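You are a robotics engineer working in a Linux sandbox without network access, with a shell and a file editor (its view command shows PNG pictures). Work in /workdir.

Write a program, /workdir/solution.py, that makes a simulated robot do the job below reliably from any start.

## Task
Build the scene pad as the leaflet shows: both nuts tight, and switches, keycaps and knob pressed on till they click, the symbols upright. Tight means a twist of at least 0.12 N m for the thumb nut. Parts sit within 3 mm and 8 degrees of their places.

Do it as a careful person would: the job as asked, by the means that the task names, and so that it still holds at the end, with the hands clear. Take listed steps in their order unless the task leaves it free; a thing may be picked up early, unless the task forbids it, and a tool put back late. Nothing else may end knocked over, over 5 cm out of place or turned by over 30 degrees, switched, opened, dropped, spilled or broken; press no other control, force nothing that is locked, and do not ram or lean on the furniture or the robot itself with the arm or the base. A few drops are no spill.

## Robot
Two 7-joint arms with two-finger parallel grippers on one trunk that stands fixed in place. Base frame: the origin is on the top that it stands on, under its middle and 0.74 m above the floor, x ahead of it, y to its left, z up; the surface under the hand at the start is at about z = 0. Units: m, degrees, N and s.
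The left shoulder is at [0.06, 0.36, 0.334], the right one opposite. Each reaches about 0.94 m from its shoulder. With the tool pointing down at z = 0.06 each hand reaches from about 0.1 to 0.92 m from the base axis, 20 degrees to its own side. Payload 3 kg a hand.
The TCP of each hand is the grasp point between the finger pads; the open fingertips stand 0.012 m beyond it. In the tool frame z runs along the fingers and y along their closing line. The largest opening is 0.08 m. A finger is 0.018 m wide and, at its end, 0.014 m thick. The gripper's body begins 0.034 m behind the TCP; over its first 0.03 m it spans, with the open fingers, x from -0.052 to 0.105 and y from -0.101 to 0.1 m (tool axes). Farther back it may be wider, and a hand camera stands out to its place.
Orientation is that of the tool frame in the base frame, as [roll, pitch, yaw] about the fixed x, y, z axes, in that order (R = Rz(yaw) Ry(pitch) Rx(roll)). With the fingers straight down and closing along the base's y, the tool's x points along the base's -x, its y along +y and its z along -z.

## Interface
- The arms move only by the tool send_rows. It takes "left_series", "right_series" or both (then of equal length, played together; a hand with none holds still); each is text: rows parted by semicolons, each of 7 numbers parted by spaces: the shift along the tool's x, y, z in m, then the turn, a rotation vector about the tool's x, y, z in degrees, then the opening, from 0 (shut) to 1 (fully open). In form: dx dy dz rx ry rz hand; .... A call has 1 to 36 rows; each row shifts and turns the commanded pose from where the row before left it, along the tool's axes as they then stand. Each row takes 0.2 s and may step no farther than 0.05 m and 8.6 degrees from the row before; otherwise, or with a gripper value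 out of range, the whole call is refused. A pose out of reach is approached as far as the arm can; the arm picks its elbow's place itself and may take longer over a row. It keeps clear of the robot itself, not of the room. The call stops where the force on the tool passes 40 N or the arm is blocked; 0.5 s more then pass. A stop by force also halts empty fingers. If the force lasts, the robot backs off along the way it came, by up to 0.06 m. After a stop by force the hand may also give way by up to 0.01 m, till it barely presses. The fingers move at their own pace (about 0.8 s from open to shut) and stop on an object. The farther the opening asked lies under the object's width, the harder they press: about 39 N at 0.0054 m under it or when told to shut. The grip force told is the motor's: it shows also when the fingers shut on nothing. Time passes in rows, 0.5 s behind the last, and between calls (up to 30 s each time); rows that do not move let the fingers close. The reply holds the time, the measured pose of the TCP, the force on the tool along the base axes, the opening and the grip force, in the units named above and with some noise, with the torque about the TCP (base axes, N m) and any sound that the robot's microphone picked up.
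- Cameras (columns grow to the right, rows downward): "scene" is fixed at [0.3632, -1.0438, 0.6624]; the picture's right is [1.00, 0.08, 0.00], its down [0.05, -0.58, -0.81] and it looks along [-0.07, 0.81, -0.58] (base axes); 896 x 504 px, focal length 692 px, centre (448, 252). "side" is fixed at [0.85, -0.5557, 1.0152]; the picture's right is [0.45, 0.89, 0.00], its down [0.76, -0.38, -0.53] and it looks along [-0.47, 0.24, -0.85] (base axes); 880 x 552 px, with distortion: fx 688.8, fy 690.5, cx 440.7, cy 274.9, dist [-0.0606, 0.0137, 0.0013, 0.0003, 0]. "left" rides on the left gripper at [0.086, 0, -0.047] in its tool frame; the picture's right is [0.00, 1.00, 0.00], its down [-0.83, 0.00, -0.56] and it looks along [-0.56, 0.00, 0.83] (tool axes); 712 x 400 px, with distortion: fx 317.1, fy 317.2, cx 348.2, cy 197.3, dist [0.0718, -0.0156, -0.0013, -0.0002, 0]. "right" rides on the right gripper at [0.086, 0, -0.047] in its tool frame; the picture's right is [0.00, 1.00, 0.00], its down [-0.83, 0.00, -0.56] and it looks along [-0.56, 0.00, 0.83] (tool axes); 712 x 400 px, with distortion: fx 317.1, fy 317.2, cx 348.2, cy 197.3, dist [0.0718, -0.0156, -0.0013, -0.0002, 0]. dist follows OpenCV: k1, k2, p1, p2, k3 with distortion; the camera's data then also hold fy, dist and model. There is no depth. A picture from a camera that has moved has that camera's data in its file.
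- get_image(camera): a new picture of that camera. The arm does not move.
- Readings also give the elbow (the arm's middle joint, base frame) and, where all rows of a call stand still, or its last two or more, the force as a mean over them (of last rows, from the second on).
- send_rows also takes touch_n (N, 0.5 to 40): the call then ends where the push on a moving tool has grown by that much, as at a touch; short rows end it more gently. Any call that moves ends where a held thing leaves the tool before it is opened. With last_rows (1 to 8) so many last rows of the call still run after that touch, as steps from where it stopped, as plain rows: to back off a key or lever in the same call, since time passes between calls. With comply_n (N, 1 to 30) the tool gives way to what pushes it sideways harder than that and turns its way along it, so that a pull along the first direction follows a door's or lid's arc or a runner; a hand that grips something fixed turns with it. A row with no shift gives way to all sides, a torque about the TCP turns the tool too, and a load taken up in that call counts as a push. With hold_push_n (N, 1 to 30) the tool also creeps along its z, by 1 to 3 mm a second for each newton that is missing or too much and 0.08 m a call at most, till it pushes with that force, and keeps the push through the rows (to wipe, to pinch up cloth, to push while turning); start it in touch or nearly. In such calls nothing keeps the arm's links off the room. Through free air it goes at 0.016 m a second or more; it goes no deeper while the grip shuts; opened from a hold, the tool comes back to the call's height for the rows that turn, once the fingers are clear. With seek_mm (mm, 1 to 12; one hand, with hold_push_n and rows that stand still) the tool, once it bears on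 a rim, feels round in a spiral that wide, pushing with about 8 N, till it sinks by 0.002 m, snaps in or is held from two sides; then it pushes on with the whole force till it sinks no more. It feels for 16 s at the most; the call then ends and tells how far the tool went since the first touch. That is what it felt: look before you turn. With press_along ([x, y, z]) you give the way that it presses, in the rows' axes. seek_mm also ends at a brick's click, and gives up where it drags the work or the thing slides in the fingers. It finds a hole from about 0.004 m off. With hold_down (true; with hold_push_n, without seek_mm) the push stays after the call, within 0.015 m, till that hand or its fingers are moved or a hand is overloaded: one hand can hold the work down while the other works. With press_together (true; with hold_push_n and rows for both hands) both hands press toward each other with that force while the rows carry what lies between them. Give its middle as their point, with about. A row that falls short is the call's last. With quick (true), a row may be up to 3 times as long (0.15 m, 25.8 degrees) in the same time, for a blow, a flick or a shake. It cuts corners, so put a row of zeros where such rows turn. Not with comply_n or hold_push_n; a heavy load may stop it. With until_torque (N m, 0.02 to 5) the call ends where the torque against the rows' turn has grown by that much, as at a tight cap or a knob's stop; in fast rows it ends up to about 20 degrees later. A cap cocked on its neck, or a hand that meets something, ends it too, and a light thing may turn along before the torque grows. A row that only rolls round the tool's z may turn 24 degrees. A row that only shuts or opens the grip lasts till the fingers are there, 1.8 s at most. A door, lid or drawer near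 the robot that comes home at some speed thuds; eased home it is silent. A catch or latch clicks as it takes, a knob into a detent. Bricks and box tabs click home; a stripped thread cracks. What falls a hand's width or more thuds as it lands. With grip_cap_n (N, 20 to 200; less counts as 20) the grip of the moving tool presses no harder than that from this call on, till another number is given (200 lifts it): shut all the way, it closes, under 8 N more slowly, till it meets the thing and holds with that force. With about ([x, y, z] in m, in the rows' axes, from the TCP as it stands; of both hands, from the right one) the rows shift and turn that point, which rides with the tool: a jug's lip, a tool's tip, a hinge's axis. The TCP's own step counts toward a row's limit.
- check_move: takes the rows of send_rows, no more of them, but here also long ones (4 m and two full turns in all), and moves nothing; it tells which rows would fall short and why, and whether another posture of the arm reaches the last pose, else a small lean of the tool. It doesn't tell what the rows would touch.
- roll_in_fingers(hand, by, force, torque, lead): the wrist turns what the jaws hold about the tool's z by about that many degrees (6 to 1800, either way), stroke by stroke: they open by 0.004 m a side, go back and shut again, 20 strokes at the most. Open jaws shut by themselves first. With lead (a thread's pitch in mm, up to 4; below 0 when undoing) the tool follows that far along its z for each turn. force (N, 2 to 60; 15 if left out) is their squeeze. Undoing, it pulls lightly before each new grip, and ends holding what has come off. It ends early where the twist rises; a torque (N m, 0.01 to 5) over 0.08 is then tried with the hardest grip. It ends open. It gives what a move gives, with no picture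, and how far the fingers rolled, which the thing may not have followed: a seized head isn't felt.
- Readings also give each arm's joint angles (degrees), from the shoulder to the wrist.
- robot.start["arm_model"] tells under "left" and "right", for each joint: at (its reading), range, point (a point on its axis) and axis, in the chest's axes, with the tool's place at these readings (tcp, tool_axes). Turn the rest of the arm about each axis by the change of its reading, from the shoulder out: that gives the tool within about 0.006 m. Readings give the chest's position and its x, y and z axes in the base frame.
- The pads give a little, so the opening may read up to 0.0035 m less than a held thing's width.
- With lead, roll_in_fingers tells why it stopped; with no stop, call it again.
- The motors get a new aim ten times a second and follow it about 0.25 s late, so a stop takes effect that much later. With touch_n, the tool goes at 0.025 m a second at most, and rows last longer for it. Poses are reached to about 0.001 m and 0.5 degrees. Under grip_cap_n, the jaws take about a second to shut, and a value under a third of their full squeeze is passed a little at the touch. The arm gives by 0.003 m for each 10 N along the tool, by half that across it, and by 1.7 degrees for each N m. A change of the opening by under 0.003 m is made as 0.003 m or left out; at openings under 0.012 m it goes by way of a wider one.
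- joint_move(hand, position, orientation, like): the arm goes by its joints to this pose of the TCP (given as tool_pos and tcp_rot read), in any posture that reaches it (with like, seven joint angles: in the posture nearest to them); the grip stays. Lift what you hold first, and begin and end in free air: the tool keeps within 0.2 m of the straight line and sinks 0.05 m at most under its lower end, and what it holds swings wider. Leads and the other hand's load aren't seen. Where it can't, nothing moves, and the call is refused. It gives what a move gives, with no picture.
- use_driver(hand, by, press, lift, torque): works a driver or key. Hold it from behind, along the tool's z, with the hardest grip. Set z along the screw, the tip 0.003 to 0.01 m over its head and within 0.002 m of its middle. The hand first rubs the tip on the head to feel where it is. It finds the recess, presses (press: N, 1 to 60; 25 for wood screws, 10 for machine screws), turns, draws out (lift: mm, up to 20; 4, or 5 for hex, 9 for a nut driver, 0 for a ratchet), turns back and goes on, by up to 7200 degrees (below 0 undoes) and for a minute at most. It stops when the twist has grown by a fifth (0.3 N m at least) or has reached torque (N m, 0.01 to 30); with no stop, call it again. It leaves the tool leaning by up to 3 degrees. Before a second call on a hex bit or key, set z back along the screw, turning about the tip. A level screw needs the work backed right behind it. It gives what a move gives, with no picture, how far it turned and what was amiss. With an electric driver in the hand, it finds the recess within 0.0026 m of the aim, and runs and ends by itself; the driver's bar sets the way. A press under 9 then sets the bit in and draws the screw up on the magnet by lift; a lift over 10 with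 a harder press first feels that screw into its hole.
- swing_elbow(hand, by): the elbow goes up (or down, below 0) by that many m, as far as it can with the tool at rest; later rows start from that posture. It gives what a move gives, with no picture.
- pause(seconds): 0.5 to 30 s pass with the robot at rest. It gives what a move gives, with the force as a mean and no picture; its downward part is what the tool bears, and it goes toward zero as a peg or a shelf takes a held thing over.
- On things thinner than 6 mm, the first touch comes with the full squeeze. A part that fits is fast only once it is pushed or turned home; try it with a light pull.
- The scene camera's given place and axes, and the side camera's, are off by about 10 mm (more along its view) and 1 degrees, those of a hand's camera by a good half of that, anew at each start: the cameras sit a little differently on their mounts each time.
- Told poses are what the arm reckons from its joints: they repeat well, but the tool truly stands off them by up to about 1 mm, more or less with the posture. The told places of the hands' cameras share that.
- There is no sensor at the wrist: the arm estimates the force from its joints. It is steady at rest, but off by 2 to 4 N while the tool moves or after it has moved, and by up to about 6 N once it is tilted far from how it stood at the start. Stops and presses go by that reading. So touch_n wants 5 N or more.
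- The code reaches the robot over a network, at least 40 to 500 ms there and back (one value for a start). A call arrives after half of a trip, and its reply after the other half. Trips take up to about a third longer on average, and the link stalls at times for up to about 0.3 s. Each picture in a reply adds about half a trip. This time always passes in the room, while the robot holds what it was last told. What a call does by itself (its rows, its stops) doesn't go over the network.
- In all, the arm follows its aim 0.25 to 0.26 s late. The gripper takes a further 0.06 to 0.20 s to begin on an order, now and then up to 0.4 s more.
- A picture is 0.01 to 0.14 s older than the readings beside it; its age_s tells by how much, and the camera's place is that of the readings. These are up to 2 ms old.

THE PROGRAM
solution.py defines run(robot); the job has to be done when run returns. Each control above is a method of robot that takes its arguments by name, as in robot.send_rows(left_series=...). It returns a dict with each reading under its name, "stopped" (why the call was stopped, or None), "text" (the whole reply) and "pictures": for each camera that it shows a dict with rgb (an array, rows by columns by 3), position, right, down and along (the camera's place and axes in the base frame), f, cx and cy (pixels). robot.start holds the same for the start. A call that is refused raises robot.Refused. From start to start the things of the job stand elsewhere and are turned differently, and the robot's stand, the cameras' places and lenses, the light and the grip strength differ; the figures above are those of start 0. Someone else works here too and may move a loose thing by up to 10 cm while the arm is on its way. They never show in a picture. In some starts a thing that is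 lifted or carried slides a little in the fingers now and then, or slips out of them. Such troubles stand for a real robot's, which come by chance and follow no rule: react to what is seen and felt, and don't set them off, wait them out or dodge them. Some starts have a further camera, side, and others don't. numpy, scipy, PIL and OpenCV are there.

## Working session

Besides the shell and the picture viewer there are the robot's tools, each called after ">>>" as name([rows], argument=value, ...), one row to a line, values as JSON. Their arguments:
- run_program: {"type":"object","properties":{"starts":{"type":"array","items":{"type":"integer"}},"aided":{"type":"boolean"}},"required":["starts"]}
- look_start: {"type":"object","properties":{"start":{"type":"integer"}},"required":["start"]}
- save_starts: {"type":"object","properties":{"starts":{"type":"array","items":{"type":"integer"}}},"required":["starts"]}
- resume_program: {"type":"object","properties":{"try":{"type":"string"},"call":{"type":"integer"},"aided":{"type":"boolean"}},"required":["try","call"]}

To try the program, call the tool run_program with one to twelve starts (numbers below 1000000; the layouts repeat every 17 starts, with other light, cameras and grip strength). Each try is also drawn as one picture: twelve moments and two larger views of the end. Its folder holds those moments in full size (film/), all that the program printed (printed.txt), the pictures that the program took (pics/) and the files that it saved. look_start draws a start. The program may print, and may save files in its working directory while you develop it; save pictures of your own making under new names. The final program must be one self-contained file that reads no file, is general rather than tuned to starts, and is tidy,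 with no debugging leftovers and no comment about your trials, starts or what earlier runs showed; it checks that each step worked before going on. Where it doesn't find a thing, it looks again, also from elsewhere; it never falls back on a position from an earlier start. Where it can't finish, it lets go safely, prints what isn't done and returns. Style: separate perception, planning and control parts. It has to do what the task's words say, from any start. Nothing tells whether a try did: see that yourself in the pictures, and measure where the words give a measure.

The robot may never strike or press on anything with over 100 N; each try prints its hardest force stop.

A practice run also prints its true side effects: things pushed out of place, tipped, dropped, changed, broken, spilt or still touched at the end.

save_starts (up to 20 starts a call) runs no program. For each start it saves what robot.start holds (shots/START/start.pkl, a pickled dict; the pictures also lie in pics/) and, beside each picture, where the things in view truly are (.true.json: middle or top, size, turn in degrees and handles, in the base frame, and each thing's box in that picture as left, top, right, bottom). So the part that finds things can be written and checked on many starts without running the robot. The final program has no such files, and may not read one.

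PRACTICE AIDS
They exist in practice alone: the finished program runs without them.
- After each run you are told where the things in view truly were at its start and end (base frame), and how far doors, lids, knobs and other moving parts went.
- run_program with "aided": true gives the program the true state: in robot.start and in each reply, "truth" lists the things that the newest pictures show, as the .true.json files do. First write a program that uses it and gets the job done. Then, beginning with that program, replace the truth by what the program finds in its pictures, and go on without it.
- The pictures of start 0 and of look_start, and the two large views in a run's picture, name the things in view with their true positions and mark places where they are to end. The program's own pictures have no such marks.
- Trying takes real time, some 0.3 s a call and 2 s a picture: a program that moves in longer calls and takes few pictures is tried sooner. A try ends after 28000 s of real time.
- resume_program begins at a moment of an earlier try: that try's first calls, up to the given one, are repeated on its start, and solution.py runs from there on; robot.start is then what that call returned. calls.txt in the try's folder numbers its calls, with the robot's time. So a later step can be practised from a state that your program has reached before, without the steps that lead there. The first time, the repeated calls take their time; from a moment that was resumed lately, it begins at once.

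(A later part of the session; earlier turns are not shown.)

View /workdir/tmp/a.png

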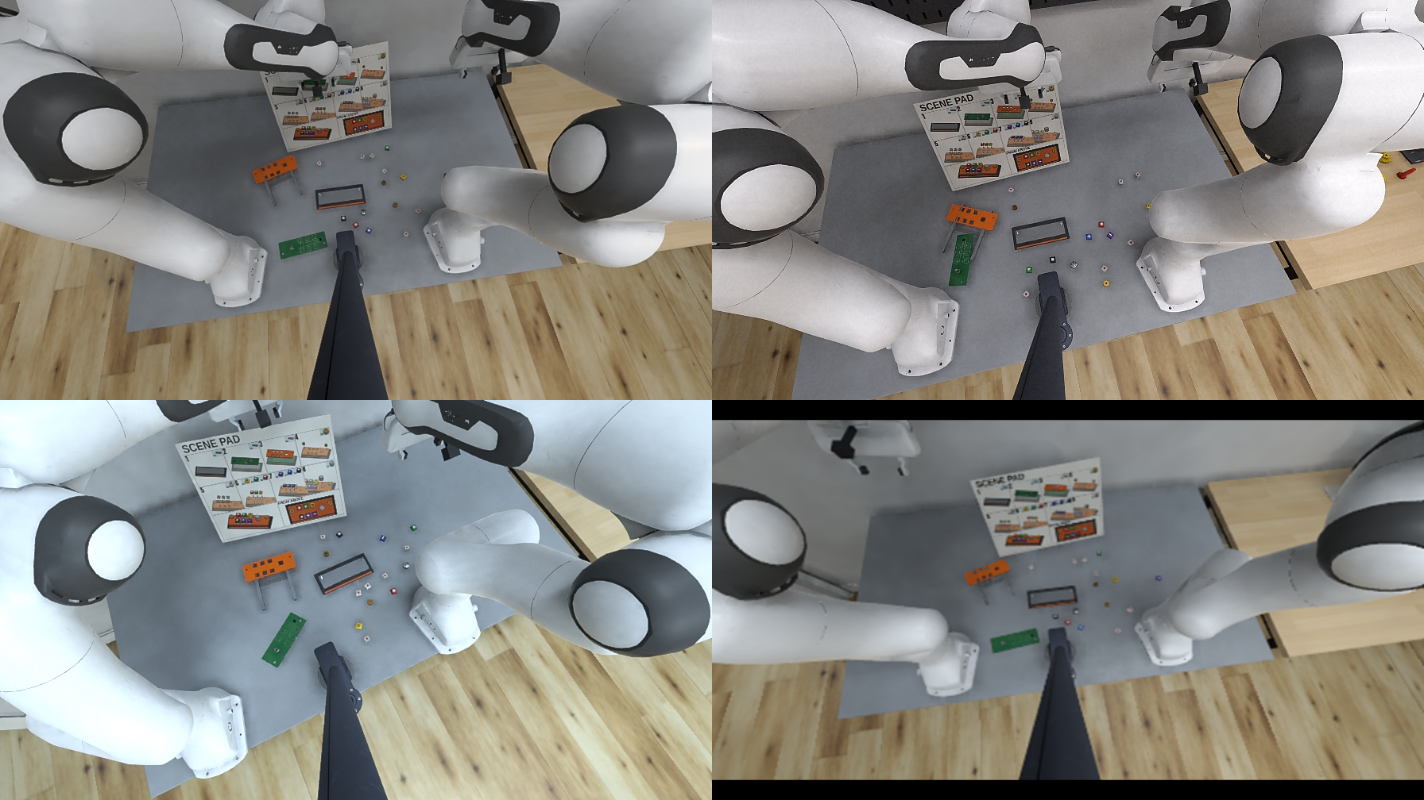

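```bash
cd /workdir; wc -l src/*.py dev/*.py; cat build.py; cat src/a_head.py src/b_sight.py
```

```text
   120 src/a_head.py
   225 src/b_sight.py
   120 src/c_shapes.py
   149 src/c_spot.py
   120 src/c_watch.py
   108 src/d_kin.py
   136 src/e_room.py
   155 src/f_grasp.py
   171 src/g_hand.py
   357 src/h_job.py
    46 dev/base0.py
    54 dev/cal1.py
    42 dev/cal2.py
    30 dev/cal3.py
    40 dev/cal4.py
   141 dev/core0.py
    67 dev/geo.py
    27 dev/kin0.py
    20 dev/lib.py
    12 dev/mont.py
    40 dev/show.py
    29 dev/t_blob.py
    24 dev/t_kin.py
    17 dev/t_leaf.py
    27 dev/t_probe.py
    27 dev/t_reach.py
    13 dev/t_room.py
    26 dev/t_spot.py
    11 dev/truth.py
    38 dev/x1.py
    18 dev/x10.py
    32 dev/x2.py
    14 dev/x3.py
    11 dev/x4.py
    22 dev/x5.py
    22 dev/x6.py
    20 dev/x7.py
    24 dev/x8.py
    52 dev/x9.py
   156 dev/x_hand.py
    88 dev/x_log.py
    17 dev/y1.py
    36 dev/y2.py
  2904 total
import glob, sys
files = sorted(glob.glob('/workdir/src/*.py')) + ['/workdir/dev/' + a for a in sys.argv[1:]]
text = ''.join(open(f).read() for f in files)
compile(text, 'solution.py', 'exec')
open('/workdir/solution.py', 'w').write(text)
print(len(text.splitlines()), 'lines')
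"""Builds the scene pad with two arms, guided by the hand cameras.

The file has five parts: the product and rigid motions, perception, planning, control, and the job.
Lengths are in m and angles in degrees; poses are 4x4 matrices in the base frame unless named otherwise.
"""
import copy
import itertools
from collections import namedtuple
from functools import cached_property, partial

import cv2
import numpy as np
from numpy.linalg import inv, norm
from scipy.ndimage import gaussian_filter1d
from scipy.spatial import ConvexHull
from scipy.spatial.distance import cdist
from scipy.spatial.transform import Rotation

MM = 1e-3
SIDES = ("left", "right")

# ======================================================================================================
# The product. Pad frame: origin on the table under the base's middle, x to the right and y to the back
# as the leaflet's view from above shows it (the orange stripe is at the front).
# ======================================================================================================

DECK_Z = 14 * MM
BOARD_THICK = 1.6 * MM
PLATE_THICK = 5 * MM
PLATE_Z = DECK_Z + BOARD_THICK + PLATE_THICK
SHEET = (160 * MM, 58 * MM)                                 # length and width of both board and plate
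STUDS = [(-70 * MM, 12 * MM), (70 * MM, 12 * MM)]
STUD_TOP = 34 * MM
SHAFT = (38 * MM, 0.0)
SHAFT_TOP = 37 * MM
KEYS = {
    "record": (-42 * MM, 17.5 * MM), "play": (-18 * MM, 17.5 * MM), "pause": (6 * MM, 17.5 * MM),
    "stop": (-42 * MM, -17.5 * MM), "plus": (-18 * MM, -17.5 * MM), "minus": (6 * MM, -17.5 * MM),
}
SWITCH_Z = PLATE_Z - 5 * MM                                 # underside of a switch that is home
LEAFLET_WIDTH, LEAFLET_HEIGHT, LEAFLET_LEAN, LEAFLET_DEPTH = 0.42, 0.265, 0.134, 0.193


# ======================================================================================================
# Rigid motions
# ======================================================================================================

def frame(position=(0.0, 0.0, 0.0), rotation=np.eye(3)):
    pose = np.eye(4)
    pose[:3, :3], pose[:3, 3] = rotation, position
    return pose


def shift(x=0.0, y=0.0, z=0.0):
    return frame((x, y, z))


def turn(axis, degrees):
    """Rotation about "x", "y" or "z"; an array of angles gives an array of poses."""
    angle = np.radians(degrees)
    i, j = {"x": (1, 2), "y": (2, 0), "z": (0, 1)}[axis]
    pose = np.tile(np.eye(4), np.shape(angle) + (1, 1))
    pose[..., i, i] = pose[..., j, j] = np.cos(angle)
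    pose[..., j, i], pose[..., i, j] = np.sin(angle), -np.sin(angle)
    return pose


def level(x, y, z=0.0, yaw=0.0):
    return shift(x, y, z) @ turn("z", yaw)


def twist(step):
    """The pose of a shift and a rotation vector, as six numbers."""
    return frame(step[:3], cv2.Rodrigues(np.radians(np.asarray(step[3:6], float)))[0])


def untwist(pose):
    return np.r_[pose[:3, 3], Rotation.from_matrix(pose[:3, :3]).as_rotvec(degrees=True)]


def blend(a, b, share):
    return a @ twist(share * untwist(inv(a) @ b))


def apply(pose, points):
    return np.asarray(points) @ pose[:3, :3].T + pose[:3, 3]


def place_of(pose):
    return pose[:3, 3]


def yaw_of(pose):
    return np.degrees(np.arctan2(pose[1, 0], pose[0, 0]))


def tilt_of(pose):
    return np.degrees(np.arccos(min(1.0, abs(pose[2, 2]))))


def apart(a, b):
    """Level distance between two poses."""
    return norm(a[:2, 3] - b[:2, 3])


def raised(pose, height):
    return shift(z=height) @ pose


def wrap(degrees, period=360):
    return (degrees + period / 2) % period - period / 2


def unit(vectors):
    return vectors / (norm(vectors, axis=-1, keepdims=True) + 1e-12)


DOWN = turn("y", 180)                                       # fingers down, the camera looking along +x
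FINGERTIP = 12.4 * MM                                       # how far the fingers reach beyond the TCP
FULL_OPENING = 0.08


# ======================================================================================================
# Perception: pictures, and models of edges that are fitted to them
# ======================================================================================================

class View:
    """One picture with its lens, the told pose of its camera and the correction of that pose."""

    def __init__(self, picture, fix=np.eye(4), tool=None):
        self.rgb = picture["rgb"].astype(np.float32)
        axes = np.column_stack([picture["right"], picture["down"], picture["along"]])
        self.told = frame(picture["position"], Rotation.from_matrix(axes).as_matrix())
        self.fix, self.tool = fix, tool
        self.lens = np.array([[picture["f"], 0, picture["cx"]], [0, picture.get("fy", picture["f"]), picture["cy"]],
                              [0, 0, 1]], float)
        self.distortion = np.array(picture.get("dist", np.zeros(5)), float)
        self.hidden = np.zeros(self.rgb.shape[:2], np.uint8)

    @property
    def camera(self):
        return self.told @ self.fix

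    def pixels(self, points):
        """Pixels of points given in the camera's frame."""
        x, y = np.moveaxis(points[..., :2] / np.maximum(points[..., 2:], MM), -1, 0)
        k1, k2, p1, p2, k3 = self.distortion
        r2 = np.minimum(x * x + y * y, 2.5)
        gain = 1 + r2 * (k1 + r2 * (k2 + r2 * k3))
        bent = np.stack([x * gain + 2 * p1 * x * y + p2 * (r2 + 2 * x * x),
                         y * gain + p1 * (r2 + 2 * y * y) + 2 * p2 * x * y], -1)
        return bent * np.diag(self.lens)[:2] + self.lens[:2, 2]

    def project(self, points):
        return self.pixels(apply(inv(self.camera), points))

    def sample(self, pixels, image=None):
        pixels = pixels.astype(np.float32)
        return cv2.remap(self.rgb if image is None else image, pixels[..., 0], pixels[..., 1], cv2.INTER_LINEAR,
                         borderMode=cv2.BORDER_REPLICATE)

    def shows(self, pixels, margin=4):
        size = np.array(self.hidden.shape[::-1])
        inside = ((pixels > margin) & (pixels < size - 1 - margin)).all(-1)
        u, v = np.moveaxis(np.clip(pixels, 0, size - 1).astype(int), -1, 0)
        return inside & (self.hidden[v, u] == 0)

    def hide(self, corners, margin=3):
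        """Marks what a convex body, given in the base frame, covers."""
        hull = cv2.convexHull(np.round(np.clip(self.project(corners), -5000, 5000)).astype(np.int32))
        cv2.fillConvexPoly(self.hidden, hull, 1)
        cv2.polylines(self.hidden, [hull], True, 1, 2 * margin)

    def without(self, *bodies):
        view = copy.copy(self)
        view.hidden = self.hidden.copy()
        for corners in bodies:
            view.hide(corners)
        return view

    @cached_property
    def rays(self):
        """Directions, in the camera's frame, of every fourth pixel each way."""
        height, width = self.hidden.shape
        pixels = np.stack(np.meshgrid(np.arange(1.5, width, 4), np.arange(1.5, height, 4)), -1)
        flat = cv2.undistortPoints(pixels.reshape(-1, 1, 2), self.lens, self.distortion).reshape(pixels.shape)
        return unit(np.dstack([flat, np.ones(flat.shape[:2])]))

    def hide_balls(self, balls, margin):
        middles, radii = apply(inv(self.camera), balls[:, :3]), balls[:, 3] + margin
        distances = norm(middles, axis=1)
        outside = distances > radii
        covered = self.rays @ unit(middles[outside]).T > np.sqrt(1 - (radii / distances)[outside] ** 2)
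        self.hidden |= cv2.resize(covered.any(-1).astype(np.uint8), self.hidden.shape[::-1])

    def plan(self, image, points):
        """The image's values at points of the room, and zero where the view doesn't show them."""
        local = apply(inv(self.camera), points)
        pixels = self.pixels(local)
        shown = self.shows(pixels) & (local[..., 2] > 0.02)
        return self.sample(pixels, image) * shown.reshape(shown.shape + (1,) * (image.ndim - 2))

    @cached_property
    def tints(self):
        """For each pixel, against the table's grey: how much lighter, redder than green and yellower than blue."""
        small = self.rgb[2::4, 2::4]
        rays = self.rays @ self.camera[:3, :3].T
        spots = place_of(self.camera) + rays * (self.camera[2, 3] / np.maximum(-rays[..., 2:], 1e-3))
        grey = (np.ptp(small, axis=2) < 0.25 * small.mean(2)) & (small.mean(2) > 55) & (self.hidden[2::4, 2::4] == 0)
        near = grey & (np.abs(spots[..., :2] - (0.25, 0)) < (0.2, 0.4)).all(-1)
        table = np.median(small[near if near.sum() > 300 else grey if grey.any() else ...].reshape(-1, 3), 0)
        mix = np.array([[1 / 3, 1 / 3, 1 / 3], [1, -1, 0], [0.5, 0.5, -1]])
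        return (np.log((self.rgb + 15) / (table + 15)) @ mix.T).astype(np.float32)


# Points on edges, the edges' directions, points on their inner side, and the colour direction in which the
# inner side exceeds the outer.
Edges = namedtuple("Edges", "at along inner hue")

LIGHT = np.ones(3) / 3
DARK = -LIGHT
RED, GREEN, BLUE = np.array([1, -0.5, -0.5]), np.array([-1, 1, 0]), np.array([-1, 0, 1])
ORANGE, YELLOW = -BLUE, np.array([0.5, 0.5, -1])


def join(*sets):
    return Edges(*(np.concatenate(column) for column in zip(*sets)))


def pick(edges, which):
    return Edges(*(column[which] for column in edges))


def moved(pose, edges):
    return Edges(apply(pose, edges.at), edges.along @ pose[:3, :3].T, apply(pose, edges.inner), edges.hue)


def rectangle(length, width, x=0.0, y=0.0, z=0.0):
    """Corners, counterclockwise; the measures are in mm as in all shapes below."""
    return (np.array([[-1, -1, 0], [1, -1, 0], [1, 1, 0], [-1, 1, 0]]) * [length / 2, width / 2, 0] + [x, y, z]) * MM


def square(side, x=0.0, y=0.0, z=0.0):
    return rectangle(side, side, x, y, z)


def circle(diameter, x=0.0, y=0.0, z=0.0, count=20):
    angle = (np.arange(count) + 0.5) * 2 * np.pi / count
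    return (np.c_[np.cos(angle), np.sin(angle), 0 * angle] * diameter / 2 / np.cos(np.pi / count) + [x, y, z]) * MM


def strokes(starts, ends, inner, hue, spacing):
    counts = np.maximum(1, np.round(norm(ends - starts, axis=1) / (spacing * MM))).astype(int)
    k = np.repeat(np.arange(len(starts)), counts)
    share = (np.arange(len(k)) - (np.cumsum(counts) - counts)[k] + 0.5) / counts[k]
    return Edges(starts[k] + share[:, None] * (ends - starts)[k], unit(ends - starts)[k],
                 np.broadcast_to(inner, starts.shape)[k], np.tile(np.array(hue, float), (len(k), 1)))


def outline(corners, hue, spacing, eye=None, inset=0.0):
    """Sides of a level polygon with its inside to the left; with an eye, only those that hide their wall."""
    starts, ends = corners, np.roll(corners, -1, 0)
    along = unit(ends - starts)
    left = np.cross([0, 0, 1.0], along)
    keep = np.ones(len(starts), bool) if eye is None else ((eye - starts) * left).sum(1) > 0
    return strokes((starts + inset * MM * along)[keep], (ends - inset * MM * along)[keep],
                   ((starts + ends) / 2 + MM * left)[keep], hue, spacing)


def silhouette(low, top, hue, spacing, eye, foot=True):
    """Outline of the convex body between two level polygons, as the eye above it sees it."""
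    next_low, next_top = np.roll(low, -1, 0), np.roll(top, -1, 0)
    seen = (np.cross(next_low - low, top - low) * (eye - low)).sum(1) > 0
    flank = seen != np.roll(seen, 1)
    return strokes(np.concatenate([low[seen & foot], top[~seen], low[flank]]),
                   np.concatenate([next_low[seen & foot], next_top[~seen], top[flank]]),
                   (low.mean(0) + top.mean(0)) / 2, hue, spacing)


def in_picture(view, edges):
    """Those of the edges (in the camera's frame) that the view shows, with their pixels and outward normals."""
    pixels = view.pixels(edges.at)
    normals = unit((view.pixels(edges.at + 0.1 * MM * edges.along) - pixels)[:, ::-1] * [1, -1])
    normals *= np.sign(((pixels - view.pixels(edges.inner)) * normals).sum(1))[:, None]
    shown = view.shows(pixels) & (edges.at[:, 2] > 0.02)
    return shown, pixels[shown], normals[shown]


def trace(view, pixels, normals, hues, reach):
    """Offset and strength of the steepest colour step along each normal."""
    if not len(pixels):
        return np.zeros(0), np.zeros(0)
    offsets = np.arange(-reach - 2, reach + 2.01, 0.25)
    profile = np.einsum("nsc,nc->ns", view.sample(pixels[:, None] + offsets[:, None] * normals[:, None]), hues)
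    slope = -4 * gaussian_filter1d(profile, 2.5, axis=1, order=1)[:, 7:-7]
    before, here, after = slope[:, :-2], slope[:, 1:-1], slope[:, 2:]
    peaks = np.where((here >= before) & (here > after), here, 0)
    best = (np.arange(len(pixels)), peaks.argmax(1))
    fine = 0.125 * (before - after)[best] / np.minimum((before - 2 * here + after)[best], -1e-6)
    return offsets[8:-8][best[1]] + np.clip(fine, -0.125, 0.125), peaks[best]


Fit = namedtuple("Fit", "values support count")
FAINT = 3.0                                                 # grey levels a pixel: weaker steps are no edges


def adjust(shape, views, in_camera, spreads, reaches):
    """Finds the values for which in_camera(view, values) lays the shape on the edges in the views.

    The values start at zero and are expected within their spreads; the search narrows through the reaches
    (pixels). The support is the share of the visible edge points that lie on an edge in the end.
    """
    spreads = np.asarray(spreads, float)
    values = np.zeros(len(spreads))
    for reach in reaches:
        misses, slopes, count = [], [], 0
        for view in views:
            pose = in_camera(view, values * spreads)
            edges = shape(place_of(inv(pose)))
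            shown, pixels, normals = in_picture(view, moved(pose, edges))
            offsets, strengths = trace(view, pixels, normals, edges.hue[shown], reach)
            found, count = strengths > FAINT, count + len(pixels)
            nudged = [view.pixels(apply(in_camera(view, (values + 1e-4 * step) * spreads), edges.at[shown][found]))
                      for step in np.eye(len(values))]
            slopes.append(((nudged - pixels[found]) * normals[found]).sum(-1).T / 1e-4)
            misses.append(-offsets[found])
        misses, slopes = np.concatenate(misses), np.concatenate(slopes)
        step = np.zeros(len(values))
        for _ in range(8):
            weights = 4 / (1 + ((misses + slopes @ step) / (0.15 * reach + 0.05)) ** 2)
            step = -np.linalg.solve(slopes.T @ (slopes * weights[:, None]) + np.eye(len(values)),
                                    slopes.T @ (weights * misses) + values)
        values += step
    return Fit(values * spreads, (np.abs(misses + slopes @ step) < 0.6).sum() / max(count, 1), count)


Sighting = namedtuple("Sighting", "pose support count")
ON_TABLE = (3 * MM, 3 * MM, 0.7 * MM, 0.1, 0.1, 5)
ANYHOW = (3 * MM, 3 * MM, 3 * MM, 3, 3, 3)


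def settle(shape, views, guess, spreads=ON_TABLE, reaches=(5, 4, 3, 2, 1.5)):
    """The pose near the guess at which the shape fits the views."""
    fit = adjust(shape, views, lambda view, step: inv(view.camera) @ guess @ twist(step), spreads, reaches)
    return Sighting(guess @ twist(fit.values), fit.support, fit.count)
```

```bash
cd /workdir; cat src/c_shapes.py src/c_spot.py src/c_watch.py
```

```text
# ------------------------------------------------------------------------------------------------------
# The things' edges as an eye sees them, in frames with the origin under each thing's middle
# ------------------------------------------------------------------------------------------------------

def stud_edges(eye):
    return join(*(silhouette(circle(5, x / MM, y / MM, 22, 8), circle(5, x / MM, y / MM, 33.5, 8), LIGHT, 3, eye, False)
                  for x, y in STUDS))


def base_edges(eye):
    return join(outline(rectangle(175.3, 75.7, z=7.4), DARK, 4, eye, 4),
                outline(rectangle(155.7, 43.9, z=14), LIGHT, 4, eye, 1),
                outline(rectangle(160.1, 4.3, y=-34.4, z=8.7), ORANGE, 4))


def covered_base_edges(eye):
    return join(outline(rectangle(175.3, 75.7, z=7.4), DARK, 4, eye, 4),
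                outline(rectangle(160.1, 4.3, y=-34.4, z=8.7), ORANGE, 4))


def leaflet_corners(pose):
    half, depth = LEAFLET_WIDTH / 2, LEAFLET_DEPTH
    return apply(pose, [(x, y, z) for x in (-half, half) for y, z in ((0, 0), (depth, 0), (LEAFLET_LEAN, LEAFLET_HEIGHT))])


def leaflet_edges(eye):
    face = leaflet_corners(np.eye(4))[[0, 3, 5, 2]]
    return strokes(face, np.roll(face, -1, 0), face.mean(0), LIGHT, 12)


def sheet_edges(thickness, hue, eye):
    edges = silhouette(rectangle(160, 58), rectangle(160, 58, z=thickness), hue, 4, eye)
    return pick(edges, (np.abs(edges.at[:, :2]) < np.array(SHEET) / 2 - 4 * MM).any(1))


def board_edges(eye):
    holes = [outline(circle(6, x / MM, y / MM, 1.6, 10)[::-1], GREEN, 3, eye) for x, y in STUDS]
    encoder = silhouette(square(12, 38, 0, 1.6), square(12, 38, 0, 8), -GREEN, 3, eye)
    return join(sheet_edges(1.6, GREEN, eye), encoder, *holes)


def plate_edges(eye):
    holes = [outline(square(14.1, x / MM, y / MM, 5)[::-1], ORANGE, 3, eye, 1.5) for x, y in KEYS.values()]
    holes += [outline(circle(5.5, x / MM, y / MM, 5, 10)[::-1], ORANGE, 3, eye) for x, y in STUDS]
    return join(sheet_edges(5, ORANGE, eye), outline(square(15.2, 38, 0, 5)[::-1], ORANGE, 3, eye, 1.5), *holes)


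def nut_edges(eye):
    return join(silhouette(circle(17.35, z=2.2), circle(17.35, z=11), YELLOW, 3, eye),
                outline(circle(5.5, z=11, count=10), DARK, 3))


def switch_edges(eye):
    return join(outline(square(12.8, z=11.3), LIGHT, 1.5, inset=1),
                outline(square(6.6, z=11.4)[::-1], -RED, 1.5, eye, 0.6),
                outline(square(15.6, z=5)[::-1], DARK, 1.5, eye, 1.5),
                outline(square(13.9)[::-1], LIGHT, 1.5, eye, 1.5))


PLUS = np.array([(x * c - y * s, x * s + y * c, 10) for c, s in ((1, 0), (0, 1), (-1, 0), (0, -1))
                 for x, y in ((5, -1.5), (5, 1.5), (1.5, 1.5))]) * MM
# For each cap: the hue of its body against grey, the hue of its symbol against its body, and the symbol.
CAP_LOOKS = {
    "record": (RED, (0, 0.5, 0.5), [circle(8.8, z=10, count=16)]),
    "play": (GREEN, LIGHT, [np.array([(-3, -4.7, 10), (5.6, 0, 10), (-3, 4.7, 10)]) * MM]),
    "pause": (YELLOW, DARK, [rectangle(2.5, 8.6, x, z=10) for x in (-2.3, 2.3)]),
    "stop": (DARK, LIGHT, [square(7.7, z=10)]),
    "plus": (BLUE, LIGHT, [PLUS]),
    "minus": (-GREEN / 2 + BLUE * 0.8, LIGHT, [rectangle(10, 3, z=10)]),
}


def cap_edges(name, eye):
    body, ink, symbol = CAP_LOOKS[name]
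    return join(silhouette(square(17.6), square(15.2, z=9.4), body, 1.5, eye),
                *(outline(corners, ink, 1.3, inset=0.5) for corners in symbol))


def knob_edges(eye):
    return silhouette(circle(20), circle(20, z=16), DARK, 3, eye)


# A kind of part: its edges, its width between the fingers, its box, the number of turns about its axis that
# leave it the same, and the places of the fingertips on it.
Kind = namedtuple("Kind", "name edges width size turns grips")


def small_kind(name, edges, width, height, turns, tips, sides=4):
    grips = [level(0, 0, tips * MM, yaw) for yaw in np.arange(sides) * 360 / sides]
    return Kind(name, edges, width * MM, np.array([width, width, height]) * MM, turns, grips)


BOARD = Kind("board", board_edges, 12 * MM, np.array([*SHEET, BOARD_THICK]), 1,
             [level(*SHAFT, 2.8 * MM, yaw) for yaw in (90, -90)])
PLATE = Kind("plate", plate_edges, SHEET[1], np.array([*SHEET, PLATE_THICK]), 1,
             [level(0, 0, 0.5 * MM, yaw) @ shift(-22 * MM) for yaw in (0, 180)])
NUT = small_kind("nut", nut_edges, 17.4, 11, 12, 3, 12)
SWITCH = small_kind("switch", switch_edges, 15.6, 15, 4, 3)
KNOB = small_kind("knob", knob_edges, 20, 16, 12, 4, 12)
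CAPS = {name: small_kind(name, partial(cap_edges, name), 18, 10, turns, 0.7)
        for name, turns in zip(KEYS, (4, 1, 2, 4, 4, 2))}
SHEET_COLOURS = {"board": "green", "plate": "orange"}

# A place in the pad: the part's pose there, how high over it the part can first touch, and how far it must
# then sink to have found its way in.
Seat = namedtuple("Seat", "label kind pose entry entered")
SEATS = (
    [Seat("board", BOARD, shift(z=DECK_Z), 20 * MM, 12 * MM),
     Seat("plate", PLATE, shift(z=PLATE_Z - PLATE_THICK), 18.4 * MM, 11 * MM)]
    + [Seat(f"{side} nut", NUT, shift(*stud, PLATE_Z), 13.4 * MM, 8 * MM) for side, stud in zip(SIDES, STUDS)]
    + [Seat(f"{name} switch", SWITCH, shift(*key, SWITCH_Z), 6 * MM, 3.6 * MM) for name, key in KEYS.items()]
    + [Seat(f"{name} cap", CAPS[name], shift(*key, 27.1 * MM), 4 * MM, 4 * MM) for name, key in KEYS.items()]
    + [Seat("knob", KNOB, shift(*SHAFT, 27 * MM), 10 * MM, 8 * MM)])


def box_corners(pose, size, margin=0.0):
    length, width, height = np.asarray(size) / MM + margin / MM * np.array([2, 2, 1])
    return apply(pose, np.r_[rectangle(length, width), rectangle(length, width, z=height)])


# ------------------------------------------------------------------------------------------------------
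# Finding things without knowing where they are
# ------------------------------------------------------------------------------------------------------

def ramp(values, low, high):
    return np.clip((values - low) / (high - low), 0, 1).astype(np.float32)


def colour_maps(view):
    light, red, yellow = np.moveaxis(view.tints, -1, 0)
    brightest = cv2.dilate(light, np.ones((9, 9)))
    busy = cv2.blur(brightest - cv2.erode(light, np.ones((9, 9))), (15, 15))
    return {"orange": ramp(red, 0.2, 0.45) * ramp(yellow, 0.3, 0.6),
            "green": ramp(-red, 0.1, 0.3),
            "dark": ramp(-light, 0.25, 0.55) * ramp(np.abs(red), 0.35, 0.2),
            "print": ramp(cv2.blur(brightest, (15, 15)), 0.02, 0.15) * ramp(busy, 0.2, 0.45)}


def patch(length, width, x=0.0, y=0.0, z=0.0, rim=None):
    """Points that fill a level rectangle, or only its rim; in mm."""
    points = np.stack(np.meshgrid(np.linspace(-0.5, 0.5, 41) * length, np.linspace(-0.5, 0.5, 21) * width, 0), -1)
    points = points.reshape(-1, 3)
    if rim:
        points = points[(np.abs(points[:, :2]) >= np.array([length, width]) / 2 - rim).any(1)]
    return (points + [x, y, z]) * MM


def sheet_stencil(colour, height):
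    return [(colour, 1, patch(152, 52, z=height)), (colour, -1, patch(184, 80, z=height, rim=5))]


# Stencils: the colour to look for, whether it speaks for or against the thing, and where.
BASE_STENCIL = [("dark", 1, patch(170, 70, y=1, z=8, rim=6)), ("orange", 0.4, patch(150, 1, y=-34.4, z=8)),
                ("dark", -1, patch(198, 98, z=8, rim=4)), ("orange", -2, patch(150, 50, y=5, z=12))]
LEAFLET_STENCIL = (
    [("print", 0.25, patch(400, 20, y=share * LEAFLET_LEAN / MM, z=share * LEAFLET_HEIGHT / MM))
     for share in (0.1, 0.35, 0.6, 0.85)]
    + [("print", -0.4, patch(400, 20, y=-40))]
    + [("print", -0.2, patch(20, 20, x, 0.35 * LEAFLET_LEAN / MM, 0.35 * LEAFLET_HEIGHT / MM)) for x in (-245, 245)])


def ground(middle, half, cell):
    """A square grid of points on the table."""
    steps = np.arange(-half, half, cell)
    return np.stack(np.meshgrid(steps + middle[0], steps + middle[1], 0), -1)[:, :, 0]


def best_match(views, stencil, middle, half, cell, yaws):
    """The level pose within the square at which the stencil suits the views best, and its score (about 1)."""
    grid, maps = ground(middle, half, cell), [colour_maps(view) for view in views]
    layers = []
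    for colour, _, points in stencil:
        spots = grid + [0, 0, points[0, 2]]
        seen = sum(view.plan(np.ones(view.hidden.shape, np.float32), spots) for view in views)
        layers.append(sum(view.plan(own[colour], spots) for view, own in zip(views, maps)) / np.maximum(seen, 1))
    reach = int(max(norm(points[:, :2], axis=1).max() for _, _, points in stencil) / cell) + 1
    best, best_score = None, -np.inf
    for yaw in yaws:
        score = 0
        for layer, (_, weight, points) in zip(layers, stencil):
            kernel = np.zeros((2 * reach + 1,) * 2, np.float32)
            columns, rows = np.round(apply(turn("z", yaw), points)[:, :2] / cell).astype(int).T + reach
            np.add.at(kernel, (rows, columns), weight / len(points))
            score = score + cv2.filter2D(layer, -1, kernel, borderType=cv2.BORDER_CONSTANT)
        if score.max() > best_score:
            best, best_score = level(*grid[np.unravel_index(score.argmax(), score.shape)], yaw), score.max()
    return best, best_score


def find_leaflet_and_base(views):
    """Their poses from views of the whole table; None for one that isn't seen."""
    leaflet, score = best_match(views, LEAFLET_STENCIL, (0.3, 0), 0.7, 0.012, range(0, 360, 5))
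    if score < 0.6:
        return None, None
    leaflet = settle(leaflet_edges, views, leaflet, (0.02, 0.02, 0.2 * MM, 0.01, 0.01, 4), (14, 10, 7, 5, 4)).pose
    sightings = []
    for view in (view.without(leaflet_corners(leaflet)) for view in views):
        rough, _ = best_match([view], BASE_STENCIL, (0.25, 0), 0.5, 4 * MM, range(0, 360, 5))
        sightings += [settle(base_edges, [view], rough @ turn("z", yaw), (0.01, 0.01, 0.2 * MM, 0.01, 0.01, 4), (4, 3, 2, 1.5))
                      for yaw in (0, 180)]
    base = max(sightings, key=lambda sighting: sighting.support * sighting.count)
    return leaflet, base.pose if base.support > 0.5 else None


def camera_fix_and_base(views, guess):
    """The correction of the camera's told pose, and the base's pose, on which all the views agree; or None."""
    fit = adjust(base_edges, views, lambda view, x: inv(view.told @ twist(x[:6])) @ guess @ twist(x[6:]),
                 [6 * MM] * 3 + [0.6] * 3 + [0.01, 0.01, MM, 0.1, 0.1, 3], (30, 25, 20, 15, 10, 8, 5, 3, 2, 2))
    if len(views) >= 4 and fit.support > 0.6:
        return twist(fit.values[:6]), guess @ twist(fit.values[6:])


Blob = namedtuple("Blob", "place name distance")
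HUES = {"minus": -56, "plus": -113, "play": 164, "record": 30, "pause": 80}


def name_by_colour(tints):
    """What a small thing seems to be, from the tints of a patch that covers it."""
    light, red, _ = np.sort(tints, 0).T
    _, *colour = tints[np.argsort(-norm(tints[:, 1:], axis=1))[:40]].mean(0)
    hue, depth = np.degrees(np.arctan2(colour[1], colour[0])), norm(colour)
    darkest, lightest = light[:30].mean(), light[-15:].mean()
    if depth > 0.38:
        name = min(HUES, key=lambda name: abs(wrap(HUES[name] - hue)))
        return "nut" if name == "pause" and (hue < 77 or depth < 0.88) else name
    if red[-6:].mean() > 0.17:
        return "switch"
    if darkest < -0.72 and lightest > 0.08:
        return "stop"
    return "knob" if depth < 0.15 and darkest < -0.15 and lightest > 0.05 else None


def blobs(view):
    """The small things that stand alone on the table in this view."""
    eye, cell = place_of(view.camera), 2 * MM
    grid = ground(eye, min(1.6 * eye[2], 0.4), cell) + [0, 0, 8 * MM]
    tints = view.plan(cv2.GaussianBlur(view.tints, (0, 0), max(0.5, 0.4 * cell * view.lens[0, 0] / eye[2])), grid)
    shown = view.plan(np.ones(view.hidden.shape, np.uint8), grid)
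    table = cv2.medianBlur(np.clip(128 + 100 * tints, 0, 255).astype(np.uint8), 31) / np.float32(100) - 1.275
    tints = (tints - table) * shown[..., None]
    energy = cv2.GaussianBlur(norm(tints * np.float32([0.6, 1, 0.7]), axis=2), (0, 0), 1.0)
    lumps = cv2.GaussianBlur(np.minimum(energy, 0.35), (0, 0), 2.8)
    peaks = (lumps == cv2.dilate(lumps, np.ones((11, 11)))) & (lumps > 0.1) & (norm(table[..., 1:], axis=2) < 0.15)
    peaks &= cv2.erode(shown, np.ones((13, 13)), borderValue=0) > 0
    spokes = np.arange(5, 15)[:, None, None] * circle(2, count=24)[:, :2] / MM
    found = []
    for row, column in zip(*np.nonzero(peaks)):
        alone = view.sample(spokes + [column, row], energy).min(0).max() < 0.75 * min(lumps[row, column], 0.2)
        name = name_by_colour(tints[row - 6:row + 7, column - 6:column + 7].reshape(-1, 3))
        if alone and name:
            found.append(Blob(grid[row, column] * [1, 1, 0], name, norm(grid[row, column] - eye)))
    return found


def locate(kind, view, guess):
    """The pose of a part that the view shows within a few millimetres and degrees of the guess."""
    if kind.name in SHEET_COLOURS:
        return settle(kind.edges, [view], guess, (6 * MM, 6 * MM, 5 * MM, 4, 4, 4), (16, 12, 8, 5, 3, 2, 1.5))
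    upright = level(*place_of(guess)[:2], 0, yaw_of(guess))
    return settle(kind.edges, [view], upright, (4 * MM, 4 * MM, 0.5 * MM, 0.1, 0.1, 8), (9, 6, 4, 3, 2, 1.5))


def discover(kind, view, rough):
    """The pose of a part whose place is roughly known, but not how it is turned."""
    step = 180 if kind.name in SHEET_COLOURS else 18 if kind.turns < 12 else 30
    sightings = [locate(kind, view, rough @ turn("z", yaw)) for yaw in np.arange(0, 360 / kind.turns, step)]
    return locate(kind, view, max(sightings, key=lambda sighting: sighting.support).pose)


PAD_BOX = np.array([176, 76, 16]) * MM
LOOK_ALIKES = {"nut": ["pause"], "pause": ["nut"], "knob": ["stop"], "stop": ["knob"]}


class Bench:
    """What is known about the table: the pad, the leaflet, the loose parts and the ground not yet searched."""

    def __init__(self, leaflet, pad):
        self.leaflet, self.pad = leaflet, pad
        self.mounted = []
        self.sheets = {"board": None, "plate": None}        # those that lie loose, with their poses once seen
        self.rest = None                                    # where the plate lay on its rails
        self.blobs = []
        self.search_anew()

    def search_anew(self):
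        cells = ground((0, 0), 0.52, 0.04).reshape(-1, 3)
        cells = apply(self.pad, cells[(np.abs(cells[:, 1]) < 0.34) & (np.abs(cells[:, :2]) > (0.12, 0.07)).any(1)])
        x, y, _ = apply(inv(self.leaflet), cells).T
        self.unseen = cells[(np.abs(x) > LEAFLET_WIDTH / 2 + 0.03) | (y < -0.03)] * [1, 1, 0]

    def note(self, view):
        """Replaces what was known by what the view shows, as far as it shows it well."""
        eye = place_of(view.camera)
        view = view.without(box_corners(self.pad, PAD_BOX), box_corners(self.pad, (0.155, 0.05, 0.04)))
        self.note_sheets(view)
        for pose in self.sheets.values():
            if pose is not None:
                view.hide(box_corners(pose, (*SHEET, PLATE_THICK), 2 * MM))

        def shown(places):
            around = np.reshape(places, (-1, 1, 3)) + square(36, z=8)
            near = (np.abs(around - eye)[..., :2] < min(1.5 * eye[2], 0.33)).all((1, 2))
            return near & view.plan(np.ones(view.hidden.shape, np.uint8), around).all(1)

        fresh = blobs(view)
        kept = []
        for old in self.blobs:
            twins = [k for k, new in enumerate(fresh) if norm(new.place - old.place) < 0.018]
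            if twins and fresh[twins[0]].distance > 1.3 * old.distance:
                fresh[twins[0]] = old
            elif not twins and not shown(old.place)[0]:
                kept.append(old)
        self.blobs = kept + fresh
        if len(self.unseen):
            self.unseen = self.unseen[~shown(self.unseen)]

    def note_sheets(self, view):
        eye = place_of(view.camera)
        for name in self.sheets:
            if eye[2] > 0.2:
                stencil = sheet_stencil(SHEET_COLOURS[name], 10)
                pose, score = best_match([view], stencil, eye, min(1.6 * eye[2], 0.7), 5 * MM, range(0, 180, 6))
                if score > 0.75:
                    self.sheets[name] = raised(pose, 8 * MM)

    def leads(self, kind):
        """Rough poses at which such a part may lie, the likeliest first."""
        if kind.name in SHEET_COLOURS:
            return [pose for pose in [self.sheets[kind.name]] if pose is not None]
        nearest_first = sorted(self.blobs, key=lambda blob: norm(blob.place - place_of(self.pad)))
        return [frame(blob.place) for name in [kind.name] + LOOK_ALIKES.get(kind.name, [])
                for blob in nearest_first if blob.name == name]

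    def next_to_search(self):
        """The unseen place nearest to the pad; it then counts as searched."""
        place = self.unseen[norm(self.unseen - place_of(self.pad), axis=1).argmin()]
        self.unseen = self.unseen[norm(self.unseen - place, axis=1) > 0.06]
        return place

    def taken(self, kind, pose):
        self.blobs = [blob for blob in self.blobs if apart(frame(blob.place), pose) > 0.015]
        self.sheets.pop(kind.name, None)
        if kind is PLATE and self.rest is None and pose[2, 3] > 8 * MM:
            self.rest = pose

    def laid_down(self, kind, pose):
        if kind.name in SHEET_COLOURS:
            self.sheets[kind.name] = pose
        else:
            self.blobs.append(Blob(place_of(pose) * [1, 1, 0], kind.name, 0.2))

    def clutter(self, but=None):
        """Balls that stand for what lies on the table, without the part at the given pose."""
        balls = [(*blob.place[:2], 0.006, 0.0125) for blob in self.blobs
                 if but is None or norm(blob.place[:2] - but[:2, 3]) > 0.015]
        for pose, size, height in [(self.pad, PAD_BOX, 0.005), (self.pad, (0.16, 0.05), 0.032)] + [
                (pose, SHEET, 0.0) for pose in self.sheets.values()
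                if pose is not None and (but is None or apart(pose, but) > 0.03)]:
            places = np.meshgrid(*(np.linspace(-0.5, 0.5, count) * (side - 0.018) for side, count in zip(size, (12, 4))))
            balls += [(*apply(pose, (x, y, height)), 0.01) for x, y in zip(*map(np.ravel, places))]
        if self.rest is not None:
            balls += [(*apply(self.rest, (x, y, -0.006)), 0.007) for x in (-0.045, 0.045)
                      for y in np.arange(-0.135, 0.04, 0.01)]
        return np.array(balls)

    @property
    def top(self):
        """The pad's uppermost large part: its edges, its pose in the pad and its stencil."""
        if len(self.mounted) >= 2:
            return plate_edges, SEATS[1].pose, sheet_stencil("orange", PLATE_Z / MM)
        if self.mounted:
            return covered_base_edges, np.eye(4), sheet_stencil("green", DECK_Z / MM)
        return base_edges, np.eye(4), BASE_STENCIL

    def track_pad(self, views, wide=False):
        """Measures the pad anew, since it slides easily. Tells whether it was found."""
        edges, seat, stencil = self.top
        guess = level(*place_of(self.pad), yaw_of(self.pad))
        if wide:
            yaws = yaw_of(guess) + np.arange(-60, 61, 4)
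            guess = best_match(views, stencil, place_of(guess), 0.25, 3 * MM, yaws)[0]
        for reaches in ((5, 3, 2, 1.5), (20, 15, 10, 7, 5, 3, 2, 1.5)):
            sighting = settle(edges, views, guess @ seat, (4 * MM, 4 * MM, 1.5 * MM, 0.3, 0.3, 3), reaches)
            if sighting.support > 0.5 and sighting.count > 30:
                self.pad = sighting.pose @ inv(seat)
                return True
        return False
```

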